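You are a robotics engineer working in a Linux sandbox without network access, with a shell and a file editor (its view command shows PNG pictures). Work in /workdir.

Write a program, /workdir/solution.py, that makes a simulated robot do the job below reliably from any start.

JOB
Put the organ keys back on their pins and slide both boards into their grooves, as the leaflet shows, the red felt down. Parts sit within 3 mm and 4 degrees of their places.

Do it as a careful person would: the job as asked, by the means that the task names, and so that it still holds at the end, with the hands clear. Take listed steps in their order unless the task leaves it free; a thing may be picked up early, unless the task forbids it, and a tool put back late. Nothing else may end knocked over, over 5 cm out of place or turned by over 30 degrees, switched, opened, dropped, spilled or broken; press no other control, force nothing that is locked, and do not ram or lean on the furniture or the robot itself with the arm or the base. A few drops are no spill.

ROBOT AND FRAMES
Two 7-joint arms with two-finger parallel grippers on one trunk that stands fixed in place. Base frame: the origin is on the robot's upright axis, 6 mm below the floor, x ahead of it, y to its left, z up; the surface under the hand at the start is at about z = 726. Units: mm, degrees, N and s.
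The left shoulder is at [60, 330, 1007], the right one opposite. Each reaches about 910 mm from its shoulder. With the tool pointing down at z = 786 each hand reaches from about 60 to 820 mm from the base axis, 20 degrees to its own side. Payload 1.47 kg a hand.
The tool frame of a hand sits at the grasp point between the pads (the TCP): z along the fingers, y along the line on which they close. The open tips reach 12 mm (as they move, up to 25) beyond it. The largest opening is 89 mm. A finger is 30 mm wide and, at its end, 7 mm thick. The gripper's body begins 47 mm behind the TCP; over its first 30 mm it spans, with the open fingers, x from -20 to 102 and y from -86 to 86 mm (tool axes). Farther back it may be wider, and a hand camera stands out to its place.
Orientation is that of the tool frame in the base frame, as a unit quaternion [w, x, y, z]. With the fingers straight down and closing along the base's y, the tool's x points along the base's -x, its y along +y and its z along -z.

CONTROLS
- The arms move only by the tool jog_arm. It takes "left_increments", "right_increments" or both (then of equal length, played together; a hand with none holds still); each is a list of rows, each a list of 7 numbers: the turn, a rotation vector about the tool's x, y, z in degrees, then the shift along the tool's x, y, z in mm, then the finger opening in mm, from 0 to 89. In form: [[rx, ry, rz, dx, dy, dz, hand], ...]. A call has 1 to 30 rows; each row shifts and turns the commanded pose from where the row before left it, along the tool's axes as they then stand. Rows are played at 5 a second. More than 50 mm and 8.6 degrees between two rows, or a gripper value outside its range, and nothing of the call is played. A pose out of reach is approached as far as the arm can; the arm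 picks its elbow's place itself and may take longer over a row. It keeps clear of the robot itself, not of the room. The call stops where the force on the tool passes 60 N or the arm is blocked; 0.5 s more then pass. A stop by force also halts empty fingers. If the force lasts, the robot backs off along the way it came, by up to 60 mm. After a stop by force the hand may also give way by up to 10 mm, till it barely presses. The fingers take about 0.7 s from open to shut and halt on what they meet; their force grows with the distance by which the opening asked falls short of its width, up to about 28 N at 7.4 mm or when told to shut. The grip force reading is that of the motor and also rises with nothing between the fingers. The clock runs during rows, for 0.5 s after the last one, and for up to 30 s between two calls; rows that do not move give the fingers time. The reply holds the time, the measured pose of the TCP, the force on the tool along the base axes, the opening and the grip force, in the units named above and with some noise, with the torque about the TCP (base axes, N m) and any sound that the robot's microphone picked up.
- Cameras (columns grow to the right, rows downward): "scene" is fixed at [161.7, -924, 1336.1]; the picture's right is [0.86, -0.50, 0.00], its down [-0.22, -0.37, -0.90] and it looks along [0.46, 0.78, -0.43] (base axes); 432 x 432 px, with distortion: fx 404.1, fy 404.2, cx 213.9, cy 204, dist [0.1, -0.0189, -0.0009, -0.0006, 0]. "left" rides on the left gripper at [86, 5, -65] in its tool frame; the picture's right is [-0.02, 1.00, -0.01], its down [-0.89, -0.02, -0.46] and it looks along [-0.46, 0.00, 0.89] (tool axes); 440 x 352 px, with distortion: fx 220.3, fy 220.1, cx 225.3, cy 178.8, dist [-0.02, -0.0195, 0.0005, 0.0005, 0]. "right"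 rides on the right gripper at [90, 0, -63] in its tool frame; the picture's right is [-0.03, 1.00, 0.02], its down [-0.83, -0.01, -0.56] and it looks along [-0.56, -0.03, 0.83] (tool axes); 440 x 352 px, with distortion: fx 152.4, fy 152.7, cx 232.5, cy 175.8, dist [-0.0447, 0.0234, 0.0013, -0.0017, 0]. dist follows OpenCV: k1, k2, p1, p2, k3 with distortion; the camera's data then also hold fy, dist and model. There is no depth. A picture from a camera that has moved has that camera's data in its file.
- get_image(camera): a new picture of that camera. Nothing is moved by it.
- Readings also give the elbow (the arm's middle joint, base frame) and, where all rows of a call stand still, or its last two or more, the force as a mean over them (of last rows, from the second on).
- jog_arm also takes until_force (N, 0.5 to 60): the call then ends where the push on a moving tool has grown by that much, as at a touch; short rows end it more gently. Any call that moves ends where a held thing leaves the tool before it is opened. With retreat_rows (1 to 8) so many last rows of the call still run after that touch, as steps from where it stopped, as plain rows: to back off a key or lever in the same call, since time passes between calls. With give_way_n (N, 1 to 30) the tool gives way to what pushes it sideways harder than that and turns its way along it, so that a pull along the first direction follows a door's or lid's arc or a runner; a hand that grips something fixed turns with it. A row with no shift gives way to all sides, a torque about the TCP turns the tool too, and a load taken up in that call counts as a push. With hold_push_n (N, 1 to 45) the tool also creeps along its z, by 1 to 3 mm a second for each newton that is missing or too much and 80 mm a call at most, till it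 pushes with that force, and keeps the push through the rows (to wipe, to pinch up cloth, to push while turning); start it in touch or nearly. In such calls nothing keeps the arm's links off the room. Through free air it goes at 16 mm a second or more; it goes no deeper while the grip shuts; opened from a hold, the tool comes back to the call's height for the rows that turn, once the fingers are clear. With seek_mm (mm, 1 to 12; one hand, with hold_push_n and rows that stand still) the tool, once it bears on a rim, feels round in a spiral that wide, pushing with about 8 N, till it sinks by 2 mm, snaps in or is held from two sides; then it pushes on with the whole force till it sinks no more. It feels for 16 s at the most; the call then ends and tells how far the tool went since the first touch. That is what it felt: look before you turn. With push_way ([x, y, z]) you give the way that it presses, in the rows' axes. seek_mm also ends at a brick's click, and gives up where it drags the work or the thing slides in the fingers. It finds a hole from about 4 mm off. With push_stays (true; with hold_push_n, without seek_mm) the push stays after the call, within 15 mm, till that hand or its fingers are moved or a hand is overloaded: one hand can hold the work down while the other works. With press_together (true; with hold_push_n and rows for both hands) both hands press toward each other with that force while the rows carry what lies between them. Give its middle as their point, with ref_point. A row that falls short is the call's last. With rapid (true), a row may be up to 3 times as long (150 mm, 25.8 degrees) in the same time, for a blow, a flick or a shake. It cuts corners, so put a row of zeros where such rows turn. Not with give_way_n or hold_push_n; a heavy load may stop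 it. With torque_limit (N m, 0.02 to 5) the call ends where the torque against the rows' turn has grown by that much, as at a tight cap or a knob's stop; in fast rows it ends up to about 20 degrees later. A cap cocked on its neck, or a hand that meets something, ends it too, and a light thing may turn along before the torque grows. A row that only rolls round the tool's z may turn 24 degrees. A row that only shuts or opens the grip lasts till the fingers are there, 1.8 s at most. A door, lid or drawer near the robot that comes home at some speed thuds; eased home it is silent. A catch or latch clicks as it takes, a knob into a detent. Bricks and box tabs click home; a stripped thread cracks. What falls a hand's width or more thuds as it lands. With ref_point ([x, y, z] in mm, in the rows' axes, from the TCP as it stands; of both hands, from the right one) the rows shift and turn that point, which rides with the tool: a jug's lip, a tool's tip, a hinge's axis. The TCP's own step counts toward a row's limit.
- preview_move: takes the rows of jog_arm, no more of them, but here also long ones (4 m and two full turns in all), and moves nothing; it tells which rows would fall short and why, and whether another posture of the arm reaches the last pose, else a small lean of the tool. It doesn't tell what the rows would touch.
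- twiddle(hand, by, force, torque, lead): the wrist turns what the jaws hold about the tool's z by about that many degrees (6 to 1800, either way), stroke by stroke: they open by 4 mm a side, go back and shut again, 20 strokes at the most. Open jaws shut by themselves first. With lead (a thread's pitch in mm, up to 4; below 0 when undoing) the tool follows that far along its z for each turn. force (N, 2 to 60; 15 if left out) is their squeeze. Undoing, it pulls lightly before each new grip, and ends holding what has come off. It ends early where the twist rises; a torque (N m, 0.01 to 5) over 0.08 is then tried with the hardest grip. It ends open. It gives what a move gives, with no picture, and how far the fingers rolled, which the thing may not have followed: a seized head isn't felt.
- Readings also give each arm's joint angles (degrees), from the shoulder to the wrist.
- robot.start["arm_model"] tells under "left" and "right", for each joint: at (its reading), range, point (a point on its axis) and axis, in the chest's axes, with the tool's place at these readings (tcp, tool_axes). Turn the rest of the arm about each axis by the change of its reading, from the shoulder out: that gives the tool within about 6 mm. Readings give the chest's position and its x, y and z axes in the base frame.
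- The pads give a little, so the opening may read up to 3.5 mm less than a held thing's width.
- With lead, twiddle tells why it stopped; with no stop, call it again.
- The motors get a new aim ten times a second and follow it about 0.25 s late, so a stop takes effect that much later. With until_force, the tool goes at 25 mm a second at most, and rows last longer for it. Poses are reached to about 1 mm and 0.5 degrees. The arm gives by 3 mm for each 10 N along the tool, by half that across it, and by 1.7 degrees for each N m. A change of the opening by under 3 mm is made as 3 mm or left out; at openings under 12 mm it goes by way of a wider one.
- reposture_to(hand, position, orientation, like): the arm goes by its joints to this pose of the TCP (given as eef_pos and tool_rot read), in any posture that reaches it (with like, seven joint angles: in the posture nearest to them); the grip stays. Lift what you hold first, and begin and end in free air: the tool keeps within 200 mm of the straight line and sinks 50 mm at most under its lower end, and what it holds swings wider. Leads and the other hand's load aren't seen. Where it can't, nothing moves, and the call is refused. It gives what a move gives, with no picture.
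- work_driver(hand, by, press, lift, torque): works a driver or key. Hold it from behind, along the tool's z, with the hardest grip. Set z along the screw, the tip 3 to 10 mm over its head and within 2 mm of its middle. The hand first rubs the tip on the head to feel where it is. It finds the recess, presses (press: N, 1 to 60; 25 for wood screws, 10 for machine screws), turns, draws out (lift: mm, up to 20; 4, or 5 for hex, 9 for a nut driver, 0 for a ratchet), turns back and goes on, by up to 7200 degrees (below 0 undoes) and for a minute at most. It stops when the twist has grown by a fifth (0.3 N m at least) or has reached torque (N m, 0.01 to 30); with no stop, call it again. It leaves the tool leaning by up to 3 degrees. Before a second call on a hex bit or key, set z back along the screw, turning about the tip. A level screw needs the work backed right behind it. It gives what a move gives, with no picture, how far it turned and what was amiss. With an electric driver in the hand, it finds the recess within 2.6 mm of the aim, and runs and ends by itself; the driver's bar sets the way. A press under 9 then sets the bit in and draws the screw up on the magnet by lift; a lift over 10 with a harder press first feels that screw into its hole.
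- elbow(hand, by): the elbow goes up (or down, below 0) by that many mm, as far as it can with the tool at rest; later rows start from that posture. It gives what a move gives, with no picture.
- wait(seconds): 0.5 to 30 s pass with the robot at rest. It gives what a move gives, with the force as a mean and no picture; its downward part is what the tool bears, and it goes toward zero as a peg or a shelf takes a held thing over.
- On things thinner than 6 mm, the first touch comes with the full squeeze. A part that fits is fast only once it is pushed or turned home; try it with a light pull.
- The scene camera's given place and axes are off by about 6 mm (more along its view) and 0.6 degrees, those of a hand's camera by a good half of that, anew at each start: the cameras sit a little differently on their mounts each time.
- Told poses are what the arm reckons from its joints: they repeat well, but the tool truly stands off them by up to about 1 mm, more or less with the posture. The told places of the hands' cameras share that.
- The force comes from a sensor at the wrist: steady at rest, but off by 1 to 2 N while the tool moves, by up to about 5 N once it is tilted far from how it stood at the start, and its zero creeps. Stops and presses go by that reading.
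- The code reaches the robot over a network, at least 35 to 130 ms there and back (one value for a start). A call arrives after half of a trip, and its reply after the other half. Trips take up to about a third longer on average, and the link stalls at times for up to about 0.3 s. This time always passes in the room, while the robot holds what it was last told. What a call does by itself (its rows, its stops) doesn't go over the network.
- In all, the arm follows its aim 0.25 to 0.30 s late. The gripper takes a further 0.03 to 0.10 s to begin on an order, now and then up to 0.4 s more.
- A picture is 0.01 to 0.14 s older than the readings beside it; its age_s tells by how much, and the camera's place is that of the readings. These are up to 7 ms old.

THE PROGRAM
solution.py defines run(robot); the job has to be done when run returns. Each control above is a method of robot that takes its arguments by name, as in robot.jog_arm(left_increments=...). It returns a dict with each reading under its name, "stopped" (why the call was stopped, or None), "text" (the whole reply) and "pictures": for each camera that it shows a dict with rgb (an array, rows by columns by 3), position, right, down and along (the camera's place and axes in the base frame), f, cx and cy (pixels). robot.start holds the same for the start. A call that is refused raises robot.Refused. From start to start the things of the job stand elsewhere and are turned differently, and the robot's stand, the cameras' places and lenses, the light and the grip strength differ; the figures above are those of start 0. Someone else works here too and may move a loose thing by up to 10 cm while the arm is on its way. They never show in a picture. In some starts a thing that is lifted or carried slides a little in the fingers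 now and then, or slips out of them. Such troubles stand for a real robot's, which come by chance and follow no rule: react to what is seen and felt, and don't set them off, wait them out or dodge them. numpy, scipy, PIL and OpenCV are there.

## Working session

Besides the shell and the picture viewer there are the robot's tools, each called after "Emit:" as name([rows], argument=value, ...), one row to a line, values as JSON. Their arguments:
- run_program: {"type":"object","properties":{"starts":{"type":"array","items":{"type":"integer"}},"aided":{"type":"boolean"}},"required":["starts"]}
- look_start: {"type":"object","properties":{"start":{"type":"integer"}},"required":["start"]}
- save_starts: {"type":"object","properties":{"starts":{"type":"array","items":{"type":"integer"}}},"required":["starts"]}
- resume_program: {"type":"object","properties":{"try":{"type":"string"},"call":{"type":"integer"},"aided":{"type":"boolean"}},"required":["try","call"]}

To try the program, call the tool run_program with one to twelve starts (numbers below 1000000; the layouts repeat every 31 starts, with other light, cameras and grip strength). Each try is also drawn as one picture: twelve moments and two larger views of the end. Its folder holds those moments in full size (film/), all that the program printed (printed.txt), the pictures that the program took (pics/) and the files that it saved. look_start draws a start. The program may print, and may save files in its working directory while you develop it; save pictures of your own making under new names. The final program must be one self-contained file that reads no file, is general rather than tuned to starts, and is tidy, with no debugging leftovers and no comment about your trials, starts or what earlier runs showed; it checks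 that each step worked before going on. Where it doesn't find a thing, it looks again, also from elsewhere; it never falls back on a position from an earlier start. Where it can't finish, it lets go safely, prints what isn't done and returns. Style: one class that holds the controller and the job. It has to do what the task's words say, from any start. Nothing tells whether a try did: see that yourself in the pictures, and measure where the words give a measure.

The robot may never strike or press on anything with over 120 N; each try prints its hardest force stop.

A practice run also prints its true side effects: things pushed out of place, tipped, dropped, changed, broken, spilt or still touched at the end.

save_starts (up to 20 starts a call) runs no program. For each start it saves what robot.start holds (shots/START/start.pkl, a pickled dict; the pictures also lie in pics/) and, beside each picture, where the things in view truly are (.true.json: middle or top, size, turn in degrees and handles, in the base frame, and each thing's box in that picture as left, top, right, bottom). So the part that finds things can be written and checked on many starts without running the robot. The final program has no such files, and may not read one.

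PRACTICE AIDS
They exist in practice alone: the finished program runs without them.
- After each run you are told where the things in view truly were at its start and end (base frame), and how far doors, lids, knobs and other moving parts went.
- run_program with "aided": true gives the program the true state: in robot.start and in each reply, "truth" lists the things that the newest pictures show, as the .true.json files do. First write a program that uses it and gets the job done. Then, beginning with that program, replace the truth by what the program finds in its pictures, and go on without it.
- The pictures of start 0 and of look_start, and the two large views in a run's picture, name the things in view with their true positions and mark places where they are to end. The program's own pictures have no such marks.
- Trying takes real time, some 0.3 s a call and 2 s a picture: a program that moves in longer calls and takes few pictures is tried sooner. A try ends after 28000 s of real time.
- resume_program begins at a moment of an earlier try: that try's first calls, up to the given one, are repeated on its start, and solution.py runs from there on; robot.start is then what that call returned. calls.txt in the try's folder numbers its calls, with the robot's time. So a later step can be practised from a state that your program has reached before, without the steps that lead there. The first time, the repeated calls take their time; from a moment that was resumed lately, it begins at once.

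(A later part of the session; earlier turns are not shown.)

```bash
cd /workdir && ls && wc -l src/*.py && cat build.sh && cat src/d_job.py
```

```text
L
M
S
build.sh
dev
pics
runs
shots
solution.py
src
start0
tmp
   50 src/a_geometry.py
  300 src/b_models.py
  246 src/c_parts.py
  601 src/d_job.py
   61 src/z_dev.py
 1258 total
#!/bin/bash
# build.sh dev|final
cd /workdir
if [ "$1" = final ]; then cat src/[a-y]_*.py | grep -v '#dbg' > solution.py; else cat src/[a-z]_*.py > solution.py; fi
python3 -c "import solution" && wc -l solution.py


class OrganFitter:
    """Moves one arm at a time and does the job. A step that fails raises RuntimeError.

    A part that can't go straight to its seat is first put on the bench, a free spot of the table.
    A loose part's state is "untouched", "benched", or "strayed" if it had to be searched for.
    """

    def __init__(self, robot):
        self.robot, self.reading = robot, robot.start
        self.hand = "left"
        self.aim = {hand: self.tool(hand) for hand in SIDE}
        self.opening = dict.fromkeys(SIDE, 89.0)
        self.mount = {hand: inv(self.tool(hand)) @ told_camera(robot.start["pictures"][hand]) for hand in SIDE}
        self.trim = {hand: np.eye(4) for hand in SIDE}
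        self.table, self.scale = 720.0, 1.0
        self.frame, self.loose, self.fitted = None, [], []
        self.part, self.held, self.grip = None, None, None
        self.failed_grasps = []

    # ------------------------------------------------------------ moving

    def tool(self, hand=None):
        hand = hand or self.hand
        pose = shift(*self.reading[f"{hand}_eef_pos"])
        pose[:3, :3] = Rotation.from_quat(np.roll(self.reading[f"{hand}_tool_rot"], -1)).as_matrix()
        return pose

    def width(self):
        return self.reading[f"{self.hand}_grip_width"]

    def move(self, *way, opening=None, step=40, touch=None, again=True):
        """Moves through the poses. With `touch` (N) it stops at that force and tells if it did."""
        if opening is not None:
            self.opening[self.hand] = float(min(opening, 89))
        rows, now = [], self.aim[self.hand]
        for goal in way:
            start, change = six_of(now), six_of(goal) - six_of(now)
            count = int(np.ceil(max(1, norm(change[:3]) / step, np.abs(change[3:]).sum() / 8.4)))
            for share in np.arange(1, count + 1) / count:
                before, now = now, step_of(start + share * change) @ DOWN
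                row = inv(before) @ now
                rows.append([*Rotation.from_matrix(row[:3, :3]).as_rotvec(degrees=True), *row[:3, 3]])
        rows += [[0] * 6] * (touch is None)
        rows = [[*map(float, row), self.opening[self.hand]] for row in rows]
        guard = {"until_force": touch} if touch else {}
        for first in range(0, len(rows), 30):
            self.reading = self.robot.jog_arm(**{f"{self.hand}_increments": rows[first:first + 30]}, **guard)
            if self.reading["stopped"]:
                break
        stopped, short = self.reading["stopped"], norm(self.tool()[:3, 3] - now[:3, 3]) > 12
        log('  mv', self.hand[0], six_of(now), 'err', six_of(self.tool()) - six_of(now), 'w', self.width(), 'F', self.reading[f"{self.hand}_ft_force"], self.reading[f"{self.hand}_moment"], 'q', np.int32(self.reading[f"{self.hand}_joint angles"]), stopped)  #dbg
        # The commanded pose can't be read; it is taken to lie between the reckoned and the measured one.
        trust = np.repeat((1 if stopped or short else 0.6, 0.5), 3)
        self.aim[self.hand] = step_of(six_of(now) + trust * (six_of(self.tool()) - six_of(now))) @ DOWN
        if self.held:
            self.held.pose = self.tool() @ self.grip
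            if self.width() < 5:
                self.held.state, self.held = "strayed", None
                raise RuntimeError("the part slipped out of the fingers")
        if again and len(way) > 1 and np.abs(self.reading[f"{self.hand}_joint angles"][::2]).max() > 168:
            log('WOUND UP')  #dbg
            self.move(self.raised(self.aim[self.hand], 220), self.rest_pose(), again=False)
            self.unwind()
            return self.move(self.raised(way[-1], 220), way[-1], step=step, again=False)
        if again and ("left the tool" in stopped if stopped else short and not touch):
            return self.move(*way if stopped else way[-1:], step=step, touch=touch, again=False)
        if (stopped or short) and not touch:
            raise RuntimeError(stopped or "the arm fell short of its aim")
        return bool(stopped)

    def raised(self, tool, height=135):
        """The pose above this one at which the hand and its load pass over everything."""
        level = max([self.table + height] + [apply(part.pose, part.points)[:, 2].max() + 50 for part in self.loose])
        return within_reach(self.hand, shift(z=max(level - tool[2, 3], 0)) @ tool)

    def travel(self, goal, opening=None):
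        if self.tool()[2, 3] < self.table + 110:
            self.move(self.raised(self.aim[self.hand]))
        self.move(self.raised(self.aim[self.hand]), self.raised(goal), goal, opening=opening)

    def carry(self, goal):
        """Takes the held part to the goal gently, and no higher than it must to clear the things between."""
        start = self.aim[self.hand]
        outline = np.r_[apply(self.grip, self.held.points[::3]), finger_points(self.width())]
        for height in range(26, 120, 8):
            ends = [within_reach(self.hand, shift(z=max(self.table + height - apply(end, outline)[:, 2].min(), 0)) @ end)
                    for end in (start, goal)]
            if all(clearance(apply(step_of(six) @ DOWN, outline), self.scene()) > 11
                   for six in np.linspace(six_of(ends[0]), six_of(ends[1]), 30)):
                break
        self.move(*ends, goal, step=25)

    def settle(self, goal, points, tolerance):
        """Goes to the goal again and again, until these points of the tool measure true in its x and y."""
        for _ in range(10):
            self.move(goal, step=8)
            if np.all(np.abs(apply(inv(goal) @ self.tool(), points) - points)[:, :2] < tolerance):
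                break

    def lower(self, depth, touch, step):
        """Goes straight down and tells if something was touched on the way."""
        return self.move(shift(z=-depth) @ self.aim[self.hand], touch=touch, step=step)

    def rest_pose(self):
        return shift(430, 430 * SIDE[self.hand], 1000) @ turn(pitch=5) @ DOWN

    def use(self, hand):
        """Makes this the working hand, with the other one out of its way."""
        if hand != self.hand:
            self.travel(self.rest_pose(), opening=89)
            self.hand = hand

    def unwind(self):
        """Brings the arm into the posture that leaves its joints the most room to turn."""
        pose = shift(570, 360 * SIDE[self.hand], 990) @ DOWN
        self.reading = self.robot.reposture_to(
            hand=self.hand, position=pose[:3, 3].tolist(), like=[0, 20, 0, 100, 0, 60, 0],
            orientation=np.roll(Rotation.from_matrix(pose[:3, :3]).as_quat(), 1).tolist())
        log('unwound', self.reading[f"{self.hand}_joint angles"])  #dbg
        self.aim[self.hand] = self.tool()

    # ------------------------------------------------------------ looking

    def picture(self):
        picture = self.robot.get_image(camera=self.hand)["pictures"][self.hand]
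        return make_view(picture, self.trim[self.hand], self.tool(), self.width())

    def look(self, x, y, height, heading=0.0, tilt=-5.0):
        """A picture from this height over a spot of the table."""
        camera = shift(x, y, self.table + height) @ turn(heading, 0, tilt) @ DOWN @ turn(90)
        self.travel(within_reach(self.hand, camera @ inv(self.mount[self.hand])), opening=0 if self.held else 89)
        return self.picture()

    def scene(self, without=None):
        return [body for body in (self.frame, *self.loose) if body is not without]

    def bench(self):
        """A free spot of the table: in front of the frame, or else farther aside."""
        x, y = self.frame.pose[:2, 3]
        spots = [shift(np.clip(x - 235, 340, 400), y, self.table)]
        spots += [shift(380, y - np.sign(y) * aside, self.table) for aside in (130, 260, -130)]
        patch = list(product(range(-45, 46, 6), range(-126, 127, 6), [10]))
        return max(spots, key=lambda spot: clearance(apply(spot, patch), self.scene()) > 0)

    def calibrate(self):
        """Finds the frame, the parts' scale, the table's height and how this hand's camera truly sits."""
        side = SIDE[self.hand]
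        for x, y in (580, 80), (660, -40), (600, 250), (540, 0), (640, 120):
            frame = self.frame = make_body("frame", 1, np.eye(4))
            views = [self.look(x, side * y, 380, tilt=0)]
            score, frame.pose, scale = spot_frame(views[0], frame, self.table, (0.93, 1, 1.07), (660, 0), 800, range(-45, 46, 3))
            log('frame score', score)  #dbg
            if score < 0.45:
                continue
            self.travel(self.bench() @ shift(z=110) @ DOWN, opening=14)
            if self.lower(65, touch=5, step=5) or not self.lower(45, touch=2.5, step=1.5):
                continue
            self.table = self.tool()[2, 3] - tip_length(14)
            rough = shift(z=self.table - frame.pose[2, 3]) @ frame.pose
            for ahead, aside, height, heading, tilt in ((-110, 0, 230, 0, -10), (-30, -40, 270, 60, -15),
                                                        (20, 0, 190, 0, -5), (0, 50, 260, -85, -5)):
                spot = apply(rough, (ahead, side * aside, 0))
                views.append(self.look(*spot[:2], height, angles(rough)[0] + side * heading, tilt))

            def adjust(values):
                frame.pose = start @ shift(*values[:2]) @ turn(values[2]) @ np.diag([scale + values[3]] * 3 + [1])
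                self.trim[self.hand][:] = step_of(values[4:])

            trials = []
            for start in lookalikes(rough):
                adjust(np.zeros(10))
                support = fit(frame, views, [], adjust, (9, 9, 3, 0.05, 3, 3, 4, 0.5, 0.5, 0.5), (12, 9, 6, 4, 3, 2, 2))
                trials.append((support, frame.pose, self.trim[self.hand].copy()))
            _, frame.pose, self.trim[self.hand][:] = best_of(trials)
            log('trials', np.array([t[0] for t in trials]))  #dbg
            log('calibrated', np.array([support_in(view, frame, []) for view in views]), self.table, frame.pose[:3, 3], norm(frame.pose[:3, 0]), self.trim[self.hand][:3, 3], angles(self.trim[self.hand]))  #dbg
            if min(support_in(view, frame, []) for view in views) > 0.25:
                scale = norm(frame.pose[:3, 0])
                self.frame = make_body("frame", scale, frame.pose @ np.diag([1 / scale] * 3 + [1]))
                return self.table, scale
            self.trim[self.hand][:] = np.eye(4)
        raise RuntimeError("the key frame was not found")

    def follow_frame(self, view, others):
        """Measures the frame anew in this picture, and tells if it still stands there."""
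        before = self.frame.pose
        support = fit_pose(self.frame, [view], others, (0.7, 0.7, 0.01, 0.3, 0.01, 0.01))
        log('frame fit', support, (inv(before) @ self.frame.pose)[:2, 3], angles(inv(before) @ self.frame.pose)[0])  #dbg
        return support > 0.25 and norm(self.frame.pose[:3, 3] - before[:3, 3]) < 3

    def find_frame(self):
        """Looks for the frame around its last place."""
        last, others = self.frame.pose, [self.held] * bool(self.held)
        (x, y), headings = last[:2, 3], angles(last)[0] + np.arange(-45, 46, 3)
        for ahead, aside in (-50, 0), (-20, 90), (-90, -70):
            views = [self.look(x + ahead, y + aside * SIDE[self.hand], 360, tilt=0)]
            score, self.frame.pose, _ = spot_frame(views[0], self.frame, self.table, [1], (x, y), 640, headings)
            log('find frame', score, self.frame.pose[:2, 3], angles(self.frame.pose)[0])  #dbg
            if score > 0.35:
                spot = apply(self.frame.pose, (-30, 50 * SIDE[self.hand], 0))
                views.append(self.look(*spot[:2], 250, angles(self.frame.pose)[0]))
                fit_best(self.frame, lookalikes(self.frame.pose), views, others, (5, 5, 0.01, 2, 0.01, 0.01), (9, 6, 4, 3, 2))
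                if self.follow_frame(views[1], others):
                    return
            self.frame.pose = last
        raise RuntimeError("the key frame was not found again")

    def missing(self):
        return [name for name in LEAFLET_ORDER if name not in self.fitted]

    def survey(self, offset=0):
        """Looks over both trays and the table between them, and lists the loose parts anew."""
        x, y = np.clip(self.frame.pose[0, 3], 670, 720) + offset, self.frame.pose[1, 3]
        groups = []
        for hand in self.hand, OTHER[self.hand]:
            self.use(hand)
            groups.append([self.look(x + ahead, y + SIDE[hand] * (aside + offset), height) for ahead, aside, height
                           in ((-250, 70, 250), (-70, 210, 270), (80, 210, 250), (80, 400, 250), (-70, 400, 270))])
        views = sum(groups, [])
        self.loose = []
        floor, k = self.table + TRAY_FLOOR, self.scale
        spots = []
        for _, pose in sorted((match for view in views for match in spot_holes(view, floor + 16 * k, k)), key=lambda m: -m[0]):
            if all(norm(pose[:3, 3] - other[:3, 3]) > 8 for other in spots):
                spots.append(pose)
        self.identify([name for name in self.missing() if name not in BOARDS], views,
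                      [[pose @ turn(way) @ shift(-np.mean(PIN_X) * k, 0, -16 * k) for way in (0, 180)] for pose in spots])
        self.identify([name for name in self.missing() if name in BOARDS], views,
                      [[pose @ shift(along, 0, -11) for along in (-12, -6, 0, 6, 12)]
                       for group in groups for pose in spot_bars(group, floor + 11, 205 * k, self.scene())])

    def identify(self, names, views, sightings):
        """Shares the names out among the sightings, each a list of poses, by how well their shapes fit."""
        table = []
        for poses in sightings:
            best = {}
            for shape, name in {shape_of(name): name for name in names}.items():
                for pose in poses:
                    part = make_body(name, self.scale, pose)
                    support = fit_pose(part, best_views(views, part, 3), self.scene(), (3, 2, 2, 2, 0.1, 0.1), (4, 2, 2))
                    support *= has_room(part, self.table, self.scene())
                    best[shape] = max(best.get(shape, (-1,)), (support, part.pose), key=lambda entry: entry[0])
            table.append([best[shape_of(name)] for name in names])
        supports = np.reshape([entry[0] for row in table for entry in row], (len(table), len(names)))
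        for row, column in zip(*linear_sum_assignment(supports, maximize=True)):
            log('found', names[column], supports[row, column], table[row][column][1][:3, 3], angles(table[row][column][1]))  #dbg
< truncated lines 274-341 >
... SIDE[hand] + plan.way) % 360 == 180:
                    continue
                points = apply(tool, finger_points(plan.opening))
                room = min(clearance(points, self.scene(without=plan.part)), clearance(points, [plan.part]) + 1,
                           2 * (points[:, 2].min() - plan.floor))
                by_leaflet = points[(np.abs(points[:, 1] - y) < 250) & (points[:, 2] > self.table + 45), 0] - x - 170
                cost += 3 * max(3 - room, 0) + by_leaflet.max(initial=0) / 8
                if cost < least:
                    best, least, plan.hand, plan.target = plan, cost, hand, target
                    plan.note = room, manner[1:]  #dbg
        if not best:
            raise RuntimeError("no such part was seen within reach")
        log('plan', name, best.hand, best.part.state, best.part.tipped, '->', best.target, 'cost', least, 'room', best.note[0], np.array(best.note[1]), best.opening)  #dbg
        return best

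    # ------------------------------------------------------------ handling

    def pick(self, plan):
        """Checks from close by that the part is still there, and lifts it."""
        part = self.part = plan.part
        self.use(plan.hand)
        views = []
        if part.name in BOARDS:
            across = (angles(part.pose)[0] + 30 * SIDE[self.hand]) % 180 - 90 - 30 * SIDE[self.hand]
            views.append(self.look(*apply(shift(*part.pose[:3, 3]) @ turn(across), (-10, 0, 0))[:2], 210, across, -10))
        self.failed_grasps.append((part.pose @ plan.hold)[:3, 3])
        self.travel(part.pose @ plan.hold @ shift(z=-45), opening=40)
        views.append(self.picture())
        before = part.pose  #dbg
        support = fit_pose(part, views, self.scene(without=part), (3, 3, 0.3, 2, 0.2, 0.1), (8, 5, 3, 2))
        log('pick fit', support, (inv(before) @ part.pose)[:3, 3], angles(inv(before) @ part.pose)); shot(self, views[-1], 'pick')  #dbg
        if support < 0.24:
            raise RuntimeError("the part is no longer where it was")
        self.close_on(plan, shortfall=2.5 if plan.target == "seat" else 7)
        self.failed_grasps.pop()
        self.loose = [other for other in self.loose if other is not part]
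        self.move(within_reach(self.hand, shift(z=20) @ self.aim[self.hand]), step=10)

    def close_on(self, plan, shortfall):
        """Brings the fingers round the part, at most this far short of the plan, and shuts them on it."""
        part = plan.part
        self.move(part.pose @ plan.hold @ shift(z=-32), opening=plan.opening, step=8)
        self.settle(part.pose @ plan.hold @ shift(z=-32), [(0, 0, 50)], (1.2, 0.6))
        if self.move(self.aim[self.hand] @ shift(z=32), touch=3, step=2.5):
            if (inv(self.tool()) @ part.pose @ plan.hold)[2, 3] > shortfall:
                raise RuntimeError("the fingers met something beside the part")
            self.move(shift(z=1) @ self.tool())
        self.move(opening=0)
        if self.width() < 5 or self.width() > plan.width + 9:
            raise RuntimeError("the fingers did not close on the part")
        # The pads centre the part and turn it parallel to themselves.
        seen = inv(self.tool() @ DOWN) @ part.pose
        x, _, z = apply(seen, plan.core)
        self.grip = DOWN @ shift(x, 0, z) @ turn(plan.way, 0, np.degrees(np.arcsin(seen[2, 0]))) @ shift(*-plan.core)
        if part.name in BOARDS and not part.tipped:
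            self.grip = self.grip @ turn(plan.way)
        self.part = self.held = part
        log('grip', self.width(), plan.width, six_of(inv(self.grip)))  #dbg

    def release(self):
        """Opens the fingers a little and draws them off the part."""
        self.held = None
        self.move(opening=self.width() + 5)
        self.move(within_reach(self.hand, shift(z=35) @ self.aim[self.hand]), step=12)

    def hand_over(self):
        """Passes the held part to the other hand, which takes it a quarter turn farther round."""
        part, side, way = self.held, SIDE[self.hand], 180 * (self.grip[0, 0] < 0)
        between = shift(430, 0, self.table + 110) @ turn(roll=-45 * side)
        self.carry(between @ turn(way) @ shift(*-middle_of(part)) @ inv(self.grip))
        roll = 90 * side + way
        righted = make_body(part.name, self.scale, part.pose @ turn(roll=roll), (part.tipped - roll) % 360)
        righted.state = "strayed"
        plan = grasp(righted, max(far_places(part.name), key=lambda x: abs(x - inv(self.grip)[0, 3])), 11, way)
        plan.opening += 12
        self.hand, self.held = OTHER[self.hand], None
        try:
            self.travel(righted.pose @ plan.hold @ shift(z=-70), opening=plan.opening)
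            self.held = part; shot(self, self.picture(), 'pass'); self.held = None  #dbg
            self.close_on(plan, shortfall=4)
            self.hand, part = OTHER[self.hand], righted
        finally:
            self.held = None
            self.move(opening=self.width() + 14)
            self.move(self.aim[self.hand] @ shift(z=-70), step=15)
            self.use(OTHER[self.hand])
            self.held = part

    def set_down(self):
        """Puts the held part crosswise on the bench, where either hand can take it either way round."""
        part, heading = self.held, -75 * SIDE[self.hand] * np.sign(self.grip[0, 0])
        goal = self.bench() @ turn(heading) @ shift(-middle_of(part)[0], 0, -part.low[2])
        sure = part.state == "untouched"
        self.carry(shift(z=14 if sure else 26) @ goal @ inv(self.grip))
        self.lower(18 if sure else 36, touch=2.8, step=1.5)
        part.state = "benched"
        self.release()
        log('set down', part.pose[2, 3] - goal[2, 3])  #dbg
        part.pose[2, 3] = goal[2, 3]
        self.loose.append(part)
        if not sure and not self.search(part):
            raise RuntimeError("the part is not where it was put")

    def measure_grip(self, view):
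        """Measures how the part sits in the fingers, in which it may have slid."""
        part, pads, trials = self.held, self.tool() @ DOWN @ shift(z=-20), []
        for along, pitch in product((0, -4, 4, -9, 9), (0, -4, 4)):
            slid = bool(along or pitch)
            part.pose = pads @ shift(along) @ turn(pitch=pitch) @ inv(pads) @ self.tool() @ self.grip
            spread = (3, 0.5, 1.5, 0.5, 0.3, 2) if slid else (1, 0.5, 0.4, 0.5, 0.3, 0.4)
            trials.append((fit_pose(part, [view], [], spread, (6, 4, 2, 2)) - 0.04 * slid, part.pose))
        support, part.pose = best_of(trials)
        before = self.tool() @ self.grip  #dbg
        log('held fit', support, trials[0][0], (inv(before) @ part.pose)[:3, 3], angles(inv(before) @ part.pose))  #dbg
        self.grip = inv(self.tool()) @ part.pose

    def take_aim(self, name, place):
        """Holds the part at this place over its seat. A key and the frame are measured in one picture,
        so that the camera's errors cancel."""
        for _ in range(3):
            goal = self.seat(name) @ place @ inv(self.grip)
            if norm(goal[:2, 3] - self.tool()[:2, 3]) > 20:
                self.carry(goal)
            else:
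                self.move(goal, step=10)
            view = self.picture()
            if name not in BOARDS:
                self.measure_grip(view)
            there = self.follow_frame(view, [self.held])
            shot(self, view, 'aim')  #dbg
            if there:
                return
            self.find_frame()
        raise RuntimeError("the key frame could not be measured")

    def follow_down(self, name, place):
        """Lowers the held part from this place toward its seat, as far as the fingers can follow."""
        fingers = apply(self.seat(name) @ place @ inv(self.grip), finger_points(self.width() + 5))
        depths = np.arange(apply(place, self.held.points)[:, 2].min() - 0.5, 0, -0.5)
        self.lower(next((depth for depth in depths if clearance(fingers - (0, 0, depth), [self.frame]) > 0.5), 0),
                   touch=6 if name in BOARDS else 3, step=1.2)
        left = inv(self.seat(name)) @ self.held.pose  #dbg
        log('insert', name, 'at', left[:3, 3], angles(left))  #dbg

    def thread(self, name):
        """Puts the held key on its pins, tail first, or the held board in its grooves."""
        points, entry = self.entry(name)
        # The play of the holes is used to keep the white keys' heads clear of the black keys.
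        slope = shift() if name in BOARDS else shift(-0.4 if name in WHITE_KEYS else 0.4) @ turn(pitch=-1.5)
        offsets = np.array([(0, 0), (0, 0), (0, 1), (0, -1), (-1.5, 0), (1.5, 0)]) * (1.6 if name in BOARDS else 1)
        self.take_aim(name, shift(z=self.frame.high[2] + 13 - seat_of(name, self.scale)[2, 3]) @ slope)
        for offset in offsets:
            self.take_aim(name, shift(z=entry + 11) @ slope)
            place = shift(*offset, entry + 5) @ slope
            self.settle(self.seat(name) @ place @ inv(self.grip), apply(self.grip, points), (0.6, 0.4))
            self.follow_down(name, place)
            if self.threaded(self.held, name):
                return
        raise RuntimeError("the part would not go in")

    def centre(self):
        """Feels for both ends of the held board's play in its grooves, and brings it to the middle."""
        start, along, stops = shift(z=1.5) @ self.aim[self.hand], self.held.pose[:3, 0], []
        self.move(start)
        for distance in 8, -8:
            self.move(shift(*distance * along) @ start, touch=2.5, step=0.7)
            stops.append((self.tool() - start)[:3, 3] @ along)
        log('play', np.array(stops))  #dbg
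        self.move(shift(*np.mean(stops) * along) @ start if np.ptp(stops) > 5 else start, step=1)

    def check_seating(self, part, name):
        """Looks from aside whether the part stands in line over its seat, however far it has sunk."""
        side = SIDE[self.hand]
        for _ in range(2):
            seat, heading = self.seat(name), angles(self.frame.pose)[0]
            if name in BOARDS:
                view = self.look(*apply(seat, (0, -70 * side, 0))[:2], 230, heading, 0)
            else:
                aside = side if abs(PIN_Y[name]) < 45 else -np.sign(PIN_Y[name])
                view = self.look(*apply(seat, (30, 75 * aside, 0))[:2], 220, heading, -10)
            support = fit_best(part, self.over_seat(name), [view], [self.frame], (0.5, 0.2, 1.5, 0.1, 0.5, 1), (3, 2))
            rise = apply(inv(seat) @ part.pose, [(part.low[0], 0, 0), (part.high[0], 0, 0)])[:, 2]  #dbg
            log('seating', name, support, rise); self.held = part; shot(self, view, 'after'); self.held = None  #dbg
            if self.follow_frame(view, [part]) and support > 0.25:
                return
            self.find_frame()
        raise RuntimeError("the part is not over its seat")

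    def press(self, name):
        """Pushes a part home with the end of the shut fingers, and feels by their height that it is."""
        k, side = self.scale, SIDE[self.hand]
        if name in BOARDS:
            x, floor, _, height = BOARDS[name]
            spot = shift(x * k + 3 * np.sign(x), 0, (floor + height) * k)
        else:
            spot = shift(86 * k, np.clip(PIN_Y[name] * k, 18 - 95 * k, 95 * k - 18), (FELT_TOP + 16) * k)
        for lean in range(0, 39, 2):
            goal = (self.frame.pose @ spot @ shift(z=0.5 + 5 * np.sin(np.radians(lean)))
                    @ turn(-90 * side, lean * side) @ DOWN @ shift(z=-24))
            if spare_reach(self.hand, shift(z=32) @ goal) > 10:
                break
        self.travel(within_reach(self.hand, shift(z=60) @ goal), opening=0)
        self.settle(shift(z=32) @ goal, [(0, 0, 24)], 1)
        for force in 8, 16, 28, 42:
            self.lower(self.tool()[2, 3] - goal[2, 3] + 5 + 0.9 * force, touch=force, step=2.5)
            log('pressed', name, lean, force, self.tool()[2, 3] - goal[2, 3], self.reading[f"{self.hand}_ft_force"])  #dbg
            if abs(self.tool()[2, 3] - goal[2, 3]) < 2:
                return
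        raise RuntimeError("the part does not go home")

    # ------------------------------------------------------------ the job

    def advance(self, name):
        """Takes a part one step toward this seat."""
        parts = [part for part in self.loose if shape_of(part.name) == shape_of(name)]
        self.part = next((part for part in parts if self.threaded(part, name)), None)
        if not self.part:
            plan = self.plan([part for part in parts if part.state != "untouched"] or parts, name)
            self.pick(plan)
            if plan.target == "other hand":
                self.hand_over()
            if plan.target != "seat":
                return self.set_down()
            self.part.state = "strayed"
            self.thread(name)
            if name in BOARDS:
                self.centre()
            self.release()
        self.check_seating(self.part, name)
        self.press(name)
        self.loose = [part for part in self.loose if part is not self.part]
        join(self.frame, self.part, seat_of(name, self.scale))
        self.fitted.append(name)

    def recover(self, setbacks):
        """Gets the hand clear after a failed step, and sees anew how things lie."""
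        if self.held:
            self.held.state = "strayed"
            self.move(self.raised(self.aim[self.hand]), step=10)
            return self.set_down()
        self.release()
        self.move(self.raised(self.aim[self.hand], 260), opening=89)
        self.unwind()
        self.find_frame()
        handled = self.part and (self.part.state != "untouched" or setbacks % 2)
        if not (handled and self.search(self.part)):
            self.survey(offset=(25, -40, 60)[setbacks % 3])

    def install(self, name):
        """Brings a part to this seat, in spite of setbacks."""
        setbacks, trouble, self.failed_grasps = 0, None, []
        for _ in range(20):
            try:
                if trouble:
                    self.recover(setbacks - 1)
                trouble = None
                self.advance(name)
            except (RuntimeError, self.robot.Refused) as error:
                log('TROUBLE', name, error)  #dbg
                setbacks, trouble = setbacks + 1, error
            if name in self.fitted:
                return
            if setbacks > 7:
                break
        raise RuntimeError(f"{name}: {trouble or 'it could not be taken the right way'}")

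    def work(self):
        for name in self.missing():
            self.install(name)
        self.travel(self.rest_pose(), opening=89)

    def run(self):
        for self.hand in SIDE:
            self.unwind()
        results = []
        for hand in SIDE:
            self.use(hand)
            results.append(self.calibrate())
        self.table, self.scale = np.mean(results, 0)
        self.frame = make_body("frame", self.scale, shift(z=self.table - self.frame.pose[2, 3]) @ self.frame.pose)
        self.survey()
        self.work()


def run(robot):
    OrganFitter(robot).run()
```

```bash
cd /workdir && cat src/a_geometry.py src/c_parts.py
```

```text
"""Puts the organ keys on their pins and slides both boards into their grooves.

The frame, the keys and the boards are modelled as sets of boxes. They are found in
top-down projections of the hand cameras' pictures and then measured by fitting the
models' edges to those pictures. Lengths are in mm and angles in degrees; poses are
4 x 4 matrices in the base frame.
"""
from itertools import product
from types import SimpleNamespace

import cv2
import numpy as np
from numpy.linalg import inv, norm
from scipy.optimize import linear_sum_assignment
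from scipy.spatial.transform import Rotation

SIDE = {"left": 1, "right": -1}
OTHER = {"left": "right", "right": "left"}
DOWN = np.diag([1.0, -1.0, -1.0, 1.0])


def shift(x=0.0, y=0.0, z=0.0):
    pose = np.eye(4)
    pose[:3, 3] = x, y, z
    return pose


def turn(heading=0.0, roll=0.0, pitch=0.0):
    """Turns about z, then about the new x, then raises that x by the pitch."""
    pose = np.eye(4)
    pose[:3, :3] = Rotation.from_euler("ZXY", (heading, roll, -pitch), degrees=True).as_matrix()
    return pose


def angles(pose):
    """Heading, roll and pitch of a pose."""
    return Rotation.from_matrix(pose[:3, :3]).as_euler("ZXY", degrees=True) * (1, 1, -1)


def step_of(six):
    return shift(*six[:3]) @ turn(*six[3:6])


def apply(pose, points):
    return np.asarray(points) @ pose[:3, :3].T + pose[:3, 3]


def best_of(entries):
    """The entry with the highest score, which is its first item."""
    return max(entries, key=lambda entry: entry[0])


def spot_holes(view, height, scale):
    """Poses of keys that would explain pairs of dark holes in a bright, even strip."""
    colours, free, points = plan_view(view, camera_of(view)[:2, 3], height, 560, 1)
    grey = colours.mean(2)
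    smooth = cv2.GaussianBlur(grey, (0, 0), 1.7)
    xx, yy, xy = (cv2.Sobel(smooth, -1, *order, scale=0.25) for order in ((2, 0), (0, 2), (1, 1)))
    dip = ((xx + yy) / 2 - np.hypot((xx - yy) / 2, xy)) / (cv2.dilate(smooth, np.ones((9, 9))) + 60) * (free > 0.9)
    rows, columns = np.nonzero((dip > 0.003) & (dip == cv2.dilate(dip, np.ones((7, 7)))))
    spots = np.c_[columns, rows]
    spacing = (PIN_X[1] - PIN_X[0]) * scale
    found = []
    for i, j in np.argwhere(np.triu(np.abs(norm(spots[:, None] - spots, axis=2) - spacing) < 4)):
        way = spots[j] - spots[i]
        strip = sample(grey, spots[i] + np.linspace(0.13, 0.87, 15)[:, None] * way)
        beyond = sample(grey, spots[i] + np.array([[-0.12], [1.12]]) * way)
        depth = min(strip.min(), beyond.min()) - max(grey[rows[i], columns[i]], grey[rows[j], columns[j]])
        score = (depth - 0.5 * np.ptp(strip)) / (strip.mean() + 60)
        if score > 0.15:
            middle = (points[rows[i], columns[i]] + points[rows[j], columns[j]]) / 2
            found.append((score, shift(*middle) @ turn(np.degrees(np.arctan2(way[1], way[0])))))
    return sorted(found, key=lambda match: -match[0])


def spot_bars(views, height, length, known):
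    """Poses of the strips of this length that stand out most, apart from the known things."""
    middle = np.mean([camera_of(view)[:3, 3] for view in views], 0)
    total, count = 0, 0
    for view in views:
        colours, free, points = plan_view(view, middle, height, 700, 2.5)
        eye, logs = camera_of(view)[:3, 3], np.log(colours + 10)
        unexplained = first_hit(eye, points.reshape(-1, 3), known)[1].reshape(free.shape) > 2
        weight = cv2.erode(free * unexplained, np.ones((3, 3))) * ((eye[2] - height) / norm(points - eye, axis=2)) ** 4
        total = total + weight[..., None] * np.dstack([logs[..., 0] - logs[..., 1], logs.mean(2)])
        count = count + weight
    shown = np.minimum(count / 0.1, 1)
    layers = np.dstack([total * (shown / (count + 1e-6))[..., None], shown])
    piece, found = round(length / 15), []
    for heading in np.arange(0, 180, 2):
        strip = cv2.blur(turned(layers, heading), (piece, 3))
        colour = strip[..., :2] / (strip[..., 2:] + 1e-6)
        contrast = 0
        for k in 6, -6:
            excess, sure = colour - np.roll(colour, k, 0), np.minimum(2 * np.roll(strip[..., 2], k, 0), 1)
            standing = np.clip(np.maximum(excess[..., 0], 0.12 * np.abs(excess[..., 1])), 0, 0.3)
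            contrast = contrast + np.log(0.02 + strip[..., 2] * (sure * standing + (1 - sure) * 0.04))
        scores = sum(np.roll(contrast, round(k * piece), 1) for k in np.arange(-2.5, 3))
        places = turned(points, heading)
        for _ in range(2):
            _, score, _, (column, row) = cv2.minMaxLoc(scores)
            found.append((score, shift(*places[row, column]) @ turn(heading)))
            scores[max(row - 4, 0):row + 5] = -np.inf
    best = []
    for _, pose in sorted(found, key=lambda match: -match[0]):
        if all(np.any(np.abs((inv(other) @ pose)[:2, 3]) > (70, 12)) for other in best):
            best.append(pose)
    return best[:4]


def best_views(views, body, count):
    """The views that show most of the body, from near."""
    points = apply(body.pose, body.points)
    return sorted(views, key=lambda view: -sample(view.free, project(view, points)).mean() ** 2
                  / norm(camera_of(view)[:3, 3] - body.pose[:3, 3]))[:count]


def edge_field(view):
    """The picture's edges, weak or strong, as unit vectors of twice their direction."""
    rgb = cv2.GaussianBlur(np.sqrt(view.rgb + 10), (0, 0), 0.9)
    field = -np.sum((cv2.Sobel(rgb, -1, 1, 0) + 1j * cv2.Sobel(rgb, -1, 0, 1)) ** 2, 2)
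    field *= view.free / (cv2.dilate(np.abs(field), np.ones((3, 3))) + 6)
    return np.float32(np.dstack([field.real, field.imag, view.free]))


def edge_score(views, fields, points, directions):
    """How well each set of points lies on picture edges that run its way."""
    total, count = 0, 0
    for view, field in zip(views, fields):
        pixels = project(view, points)
        way = (project(view, points + directions) - pixels) @ (1, 1j)
        cos, sin, free = np.moveaxis(sample(field, pixels), -1, 0)
        total = total + np.sum(((cos - 1j * sin) * way ** 2).real / (np.abs(way) ** 2 + 1e-6), -1)
        count = count + free.sum(-1)
    return total / (count + points.shape[-2])


def spot_lines(views, fields, table, known):
    """Straight edges above the table that belong to no known thing, as poses with x along them."""
    heights = np.array([(table + first, table + second) for first, second in product(np.arange(0, 110, 3), repeat=2)])
    found = []
    for view, channel in product(views, (0, 2)):
        eye = camera_of(view)[:3, 3]
        colours, free, points = plan_view(view, eye, table + 20, 560, 1)
        segments = cv2.createLineSegmentDetector().detect(np.uint8(15.9 * np.sqrt(colours[..., channel])))[0]
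        for segment in [] if segments is None else segments.reshape(-1, 2, 2):
            length = norm(segment[1] - segment[0])
            if length < 35 or sample(free, segment).min() < 0.5:
                continue
            rays = points[0, 0] + np.c_[segment, (0, 0)] - eye
            levels = heights[np.ptp(heights, axis=1) < min(0.5 * length, 45)]
            ends = eye + rays * ((levels - eye[2]) / rays[:, 2])[..., None]
            spans = ends[:, 1:] - ends[:, :1]
            lines = ends[:, :1] + np.linspace(0, 1, 10)[:, None] * spans
            scores = edge_score(views, fields, lines, spans / length)
            line = lines[scores.argmax()]
            if line[:, 2].mean() > table + 8 and max(clearance(line[[i]], known) for i in (1, 4, 8)) > 2.5:
                x, y, z = line[-1] - line[0]
                heading, pitch = np.degrees([np.arctan2(y, x), np.arctan2(z, np.hypot(x, y))])
                found.append((scores.max() * length ** 0.3, shift(*line.mean(0)) @ turn(heading, 0, pitch), line))
    best = []
    for _, pose, line in sorted(found, key=lambda match: -match[0]):
        if len(best) < 40 and all(np.abs(apply(inv(other), line)[:, 1:]).max() > 2.5 for other in best):
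            best.append(pose)
    return best


def spot_part(name, scale, views, table, known):
    """Guesses at a part that may lie anyhow: each of its long upper edges is slid along each line seen."""
    fields = [edge_field(view) for view in views]
    lines, found = spot_lines(views, fields, table, known), []
    for tipped in tips_of(name):
        body = make_body(name, scale, np.eye(4), tipped)
        inward = 0.1 * np.sign(middle_of(body) - body.points) * (1, 1, 0)
        upper = first_hit(np.array([0, 0, 1e5]), body.points + inward, [body])[1] > 1 - 2e-5
        points, directions = body.points[upper], body.directions[upper]
        edges = {(y, box[2, 1]) for box in body.boxes.round() if np.ptp(box[0]) > 40 for y in box[1]}
        for line, way, edge in product(lines, (0, 180), edges):
            pose, offsets = line @ turn(way), np.array([(x, *edge) for x in np.arange(body.low[0] + 15, body.high[0] - 15, 3)])
            scores = edge_score(views, fields, apply(pose, points[::2] - offsets[:, None]), directions[::2] @ pose[:3, :3].T)
            found.append((scores.max(), pose @ shift(*-offsets[scores.argmax()]), body))
    guesses = []
    for _, pose, body in sorted(found, key=lambda match: -match[0]):
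        body.pose = pose
        if len(guesses) < 40 and has_room(body, table, known, 5):
            guesses.append(make_body(name, scale, pose, body.tipped))
    return guesses


def has_room(body, table, known, slack=3.5):
    """Whether the body could lie where it is, on the table and the known things."""
    middles = body.boxes.mean(2)
    cores = [np.c_[body.boxes[:, 0] @ (share, 1 - share), middles[:, 1:]] for share in np.linspace(0, 1, 15)]
    points = apply(body.pose, np.vstack([body.points, *cores]))
    return min(points[:, 2].min() - table, clearance(points, known)) > -slack


# ---------------------------------------------------------------- the arms

def six_of(tool):
    """A tool pose as x, y, z, heading, roll, pitch; all angles zero is straight down, camera ahead."""
    return np.r_[tool[:3, 3], angles(tool @ DOWN)]


def from_shoulder(hand, point):
    return point - (60, 330 * SIDE[hand], 1007)


def spare_reach(hand, tool):
    wrist = from_shoulder(hand, apply(tool, (0, 0, -247)))
    along = wrist @ tool[:3, 2]
    return 648 - np.hypot(along, norm(wrist - along * tool[:3, 2]) - 76)


def within_reach(hand, tool):
    """The pose, drawn toward the shoulder if the arm would fall short of it."""
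    for _ in range(200):
        if spare_reach(hand, tool) < 5:
            away = from_shoulder(hand, tool[:3, 3])[:2]
            tool = shift(*-3 * away / norm(away)) @ tool
    return tool


def strain(hand, tool):
    """A cost for stretching the arm and twisting its wrist; infinite beyond their limits."""
    away, spare = from_shoulder(hand, tool[:3, 3]), spare_reach(hand, tool)
    twist = abs(np.degrees(np.arctan2(tool[1, 0], tool[0, 0]) - np.arctan2(away[1], away[0])))
    if spare < 8 or twist > 145 or tool[2, 2] > -0.58:
        return np.inf
    return max(35 - spare, 0) / 8 + max(twist - 110, 0) / 15


def finger_points(opening):
    """Points on the outside of the fingers and the gripper's body, in the tool frame."""
    half, tip = opening / 2, tip_length(opening)
    points = [(x, half + y, tip - z) for x in (-15, -5, 5, 15) for y, z in product((0, 3.7, 7.5), (0, 7, 15))]
    points += [(x, half + y, tip - z) for x in (-9, 0, 9) for y, z in ((10.5, 8), (13.5, 8), (13.5, 20), (19, 37))]
    points += [(x, 60, -36) for x in (-15, 15)]
    points += [(x, y, -47) for x in (-20, 40, 100) for y in (0, 40)]
    return np.r_[points, np.multiply(points, (1, -1, 1))]


def clearance(points, bodies):
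    """Least distance from the points to the bodies; negative if one lies inside."""
    least = np.inf
    for body in bodies:
        local = apply(inv(body.pose), points)
        local = local[np.all((local > body.low - 20) & (local < body.high + 20), 1), None]
        outside = np.maximum(body.boxes[:, :, 0] - local, local - body.boxes[:, :, 1])
        least = outside.max(2).min(initial=least)
    return least


def shape_of(name):
    """Keys of one shape can take each other's places."""
    return name if name in BOARDS else WHITE_KEYS.get(name, "black")


def far_places(name):
    """Two places along a part, far enough apart for a hand at each."""
    return (-72, 72) if name in BOARDS else (-42, 102)


def grasp(part, x, depth, way=0, pitch=0, roll=0):
    """How to hold the part at x along it, with the fingertips this deep under its top."""
    boxes = part.boxes[(part.boxes[:, 0, 0] <= x) & (x <= part.boxes[:, 0, 1])]
    top = boxes[:, 2].max()
    sides = boxes[boxes[:, 2, 1] > top - depth, 1]
    y, half = (sides.min() + sides.max()) / 2, np.ptp(sides) / 2
    cos, sin = np.cos(np.radians(roll)), abs(np.sin(np.radians(roll)))
    over, under = half * cos + 6 * sin, (half + (depth - 6) * sin) / cos
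    hold = (shift(x, y, top - 6) @ turn(way, roll)
            @ shift(0, np.sign(roll) * (over - under) / 2, 6 - depth + 9 * abs(np.sin(np.radians(pitch))))
            @ turn(pitch=pitch) @ DOWN @ shift(z=-tip_length(2 * half)))
    underside = list(product((x - 15, x + 15), (y - half, y + half), [boxes[:, 2].min()]))
    return SimpleNamespace(part=part, hold=hold, way=way, opening=over + under + 5, width=2 * half,
                           core=np.array([x, y, top - 9]), floor=apply(part.pose, underside)[:, 2].min())


def manners(part):
    """The ways worth trying to take a part: (cost, where to, arguments of grasp)."""
    board, black = part.name in BOARDS, shape_of(part.name) == "black"
    ways = {"bench": product(np.arange(part.low[0] + 14, part.high[0] - 8, 15), (7, 9.5, 12), (0, 180),
                             (-25, -12, 0, 12, 25), (0, -12, 12, -22, 22, -30, 30, -38, 38, -46, 46))}
    if part.state == "benched" and part.tipped:
        ways["other hand"] = product(far_places(part.name), (7, 9.5), (0, 180), [0], [0])
    if part.state != "strayed" and not part.tipped:
        depth = 12 if part.name == "stop board" else 7.5 + black * part.high[2] * 13 / 29
        places = [(x if way else -x, way) for x in (0, 20, 40, 60) for way in (0, 180)] if board else [(-9, 0)]
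        ways["seat"] = [(x, depth, way, pitch, 0) for x, way in places for pitch in range(0, 36, 5)]
    for target in ways:
        detour = (target == "bench") * (110 if part.state == "benched" else 10)
        for x, depth, way, pitch, roll in ways[target]:
            cost = abs(x - (0 if board else 14 if black else -9)) / 15 + abs(pitch) / 8 + abs(roll) / 4
            cost += max(12 - depth, 0) * (0.2 + 2 * abs(np.sin(np.radians(roll))))
            yield cost + detour, target, (part, x, depth, way, pitch, roll)
```

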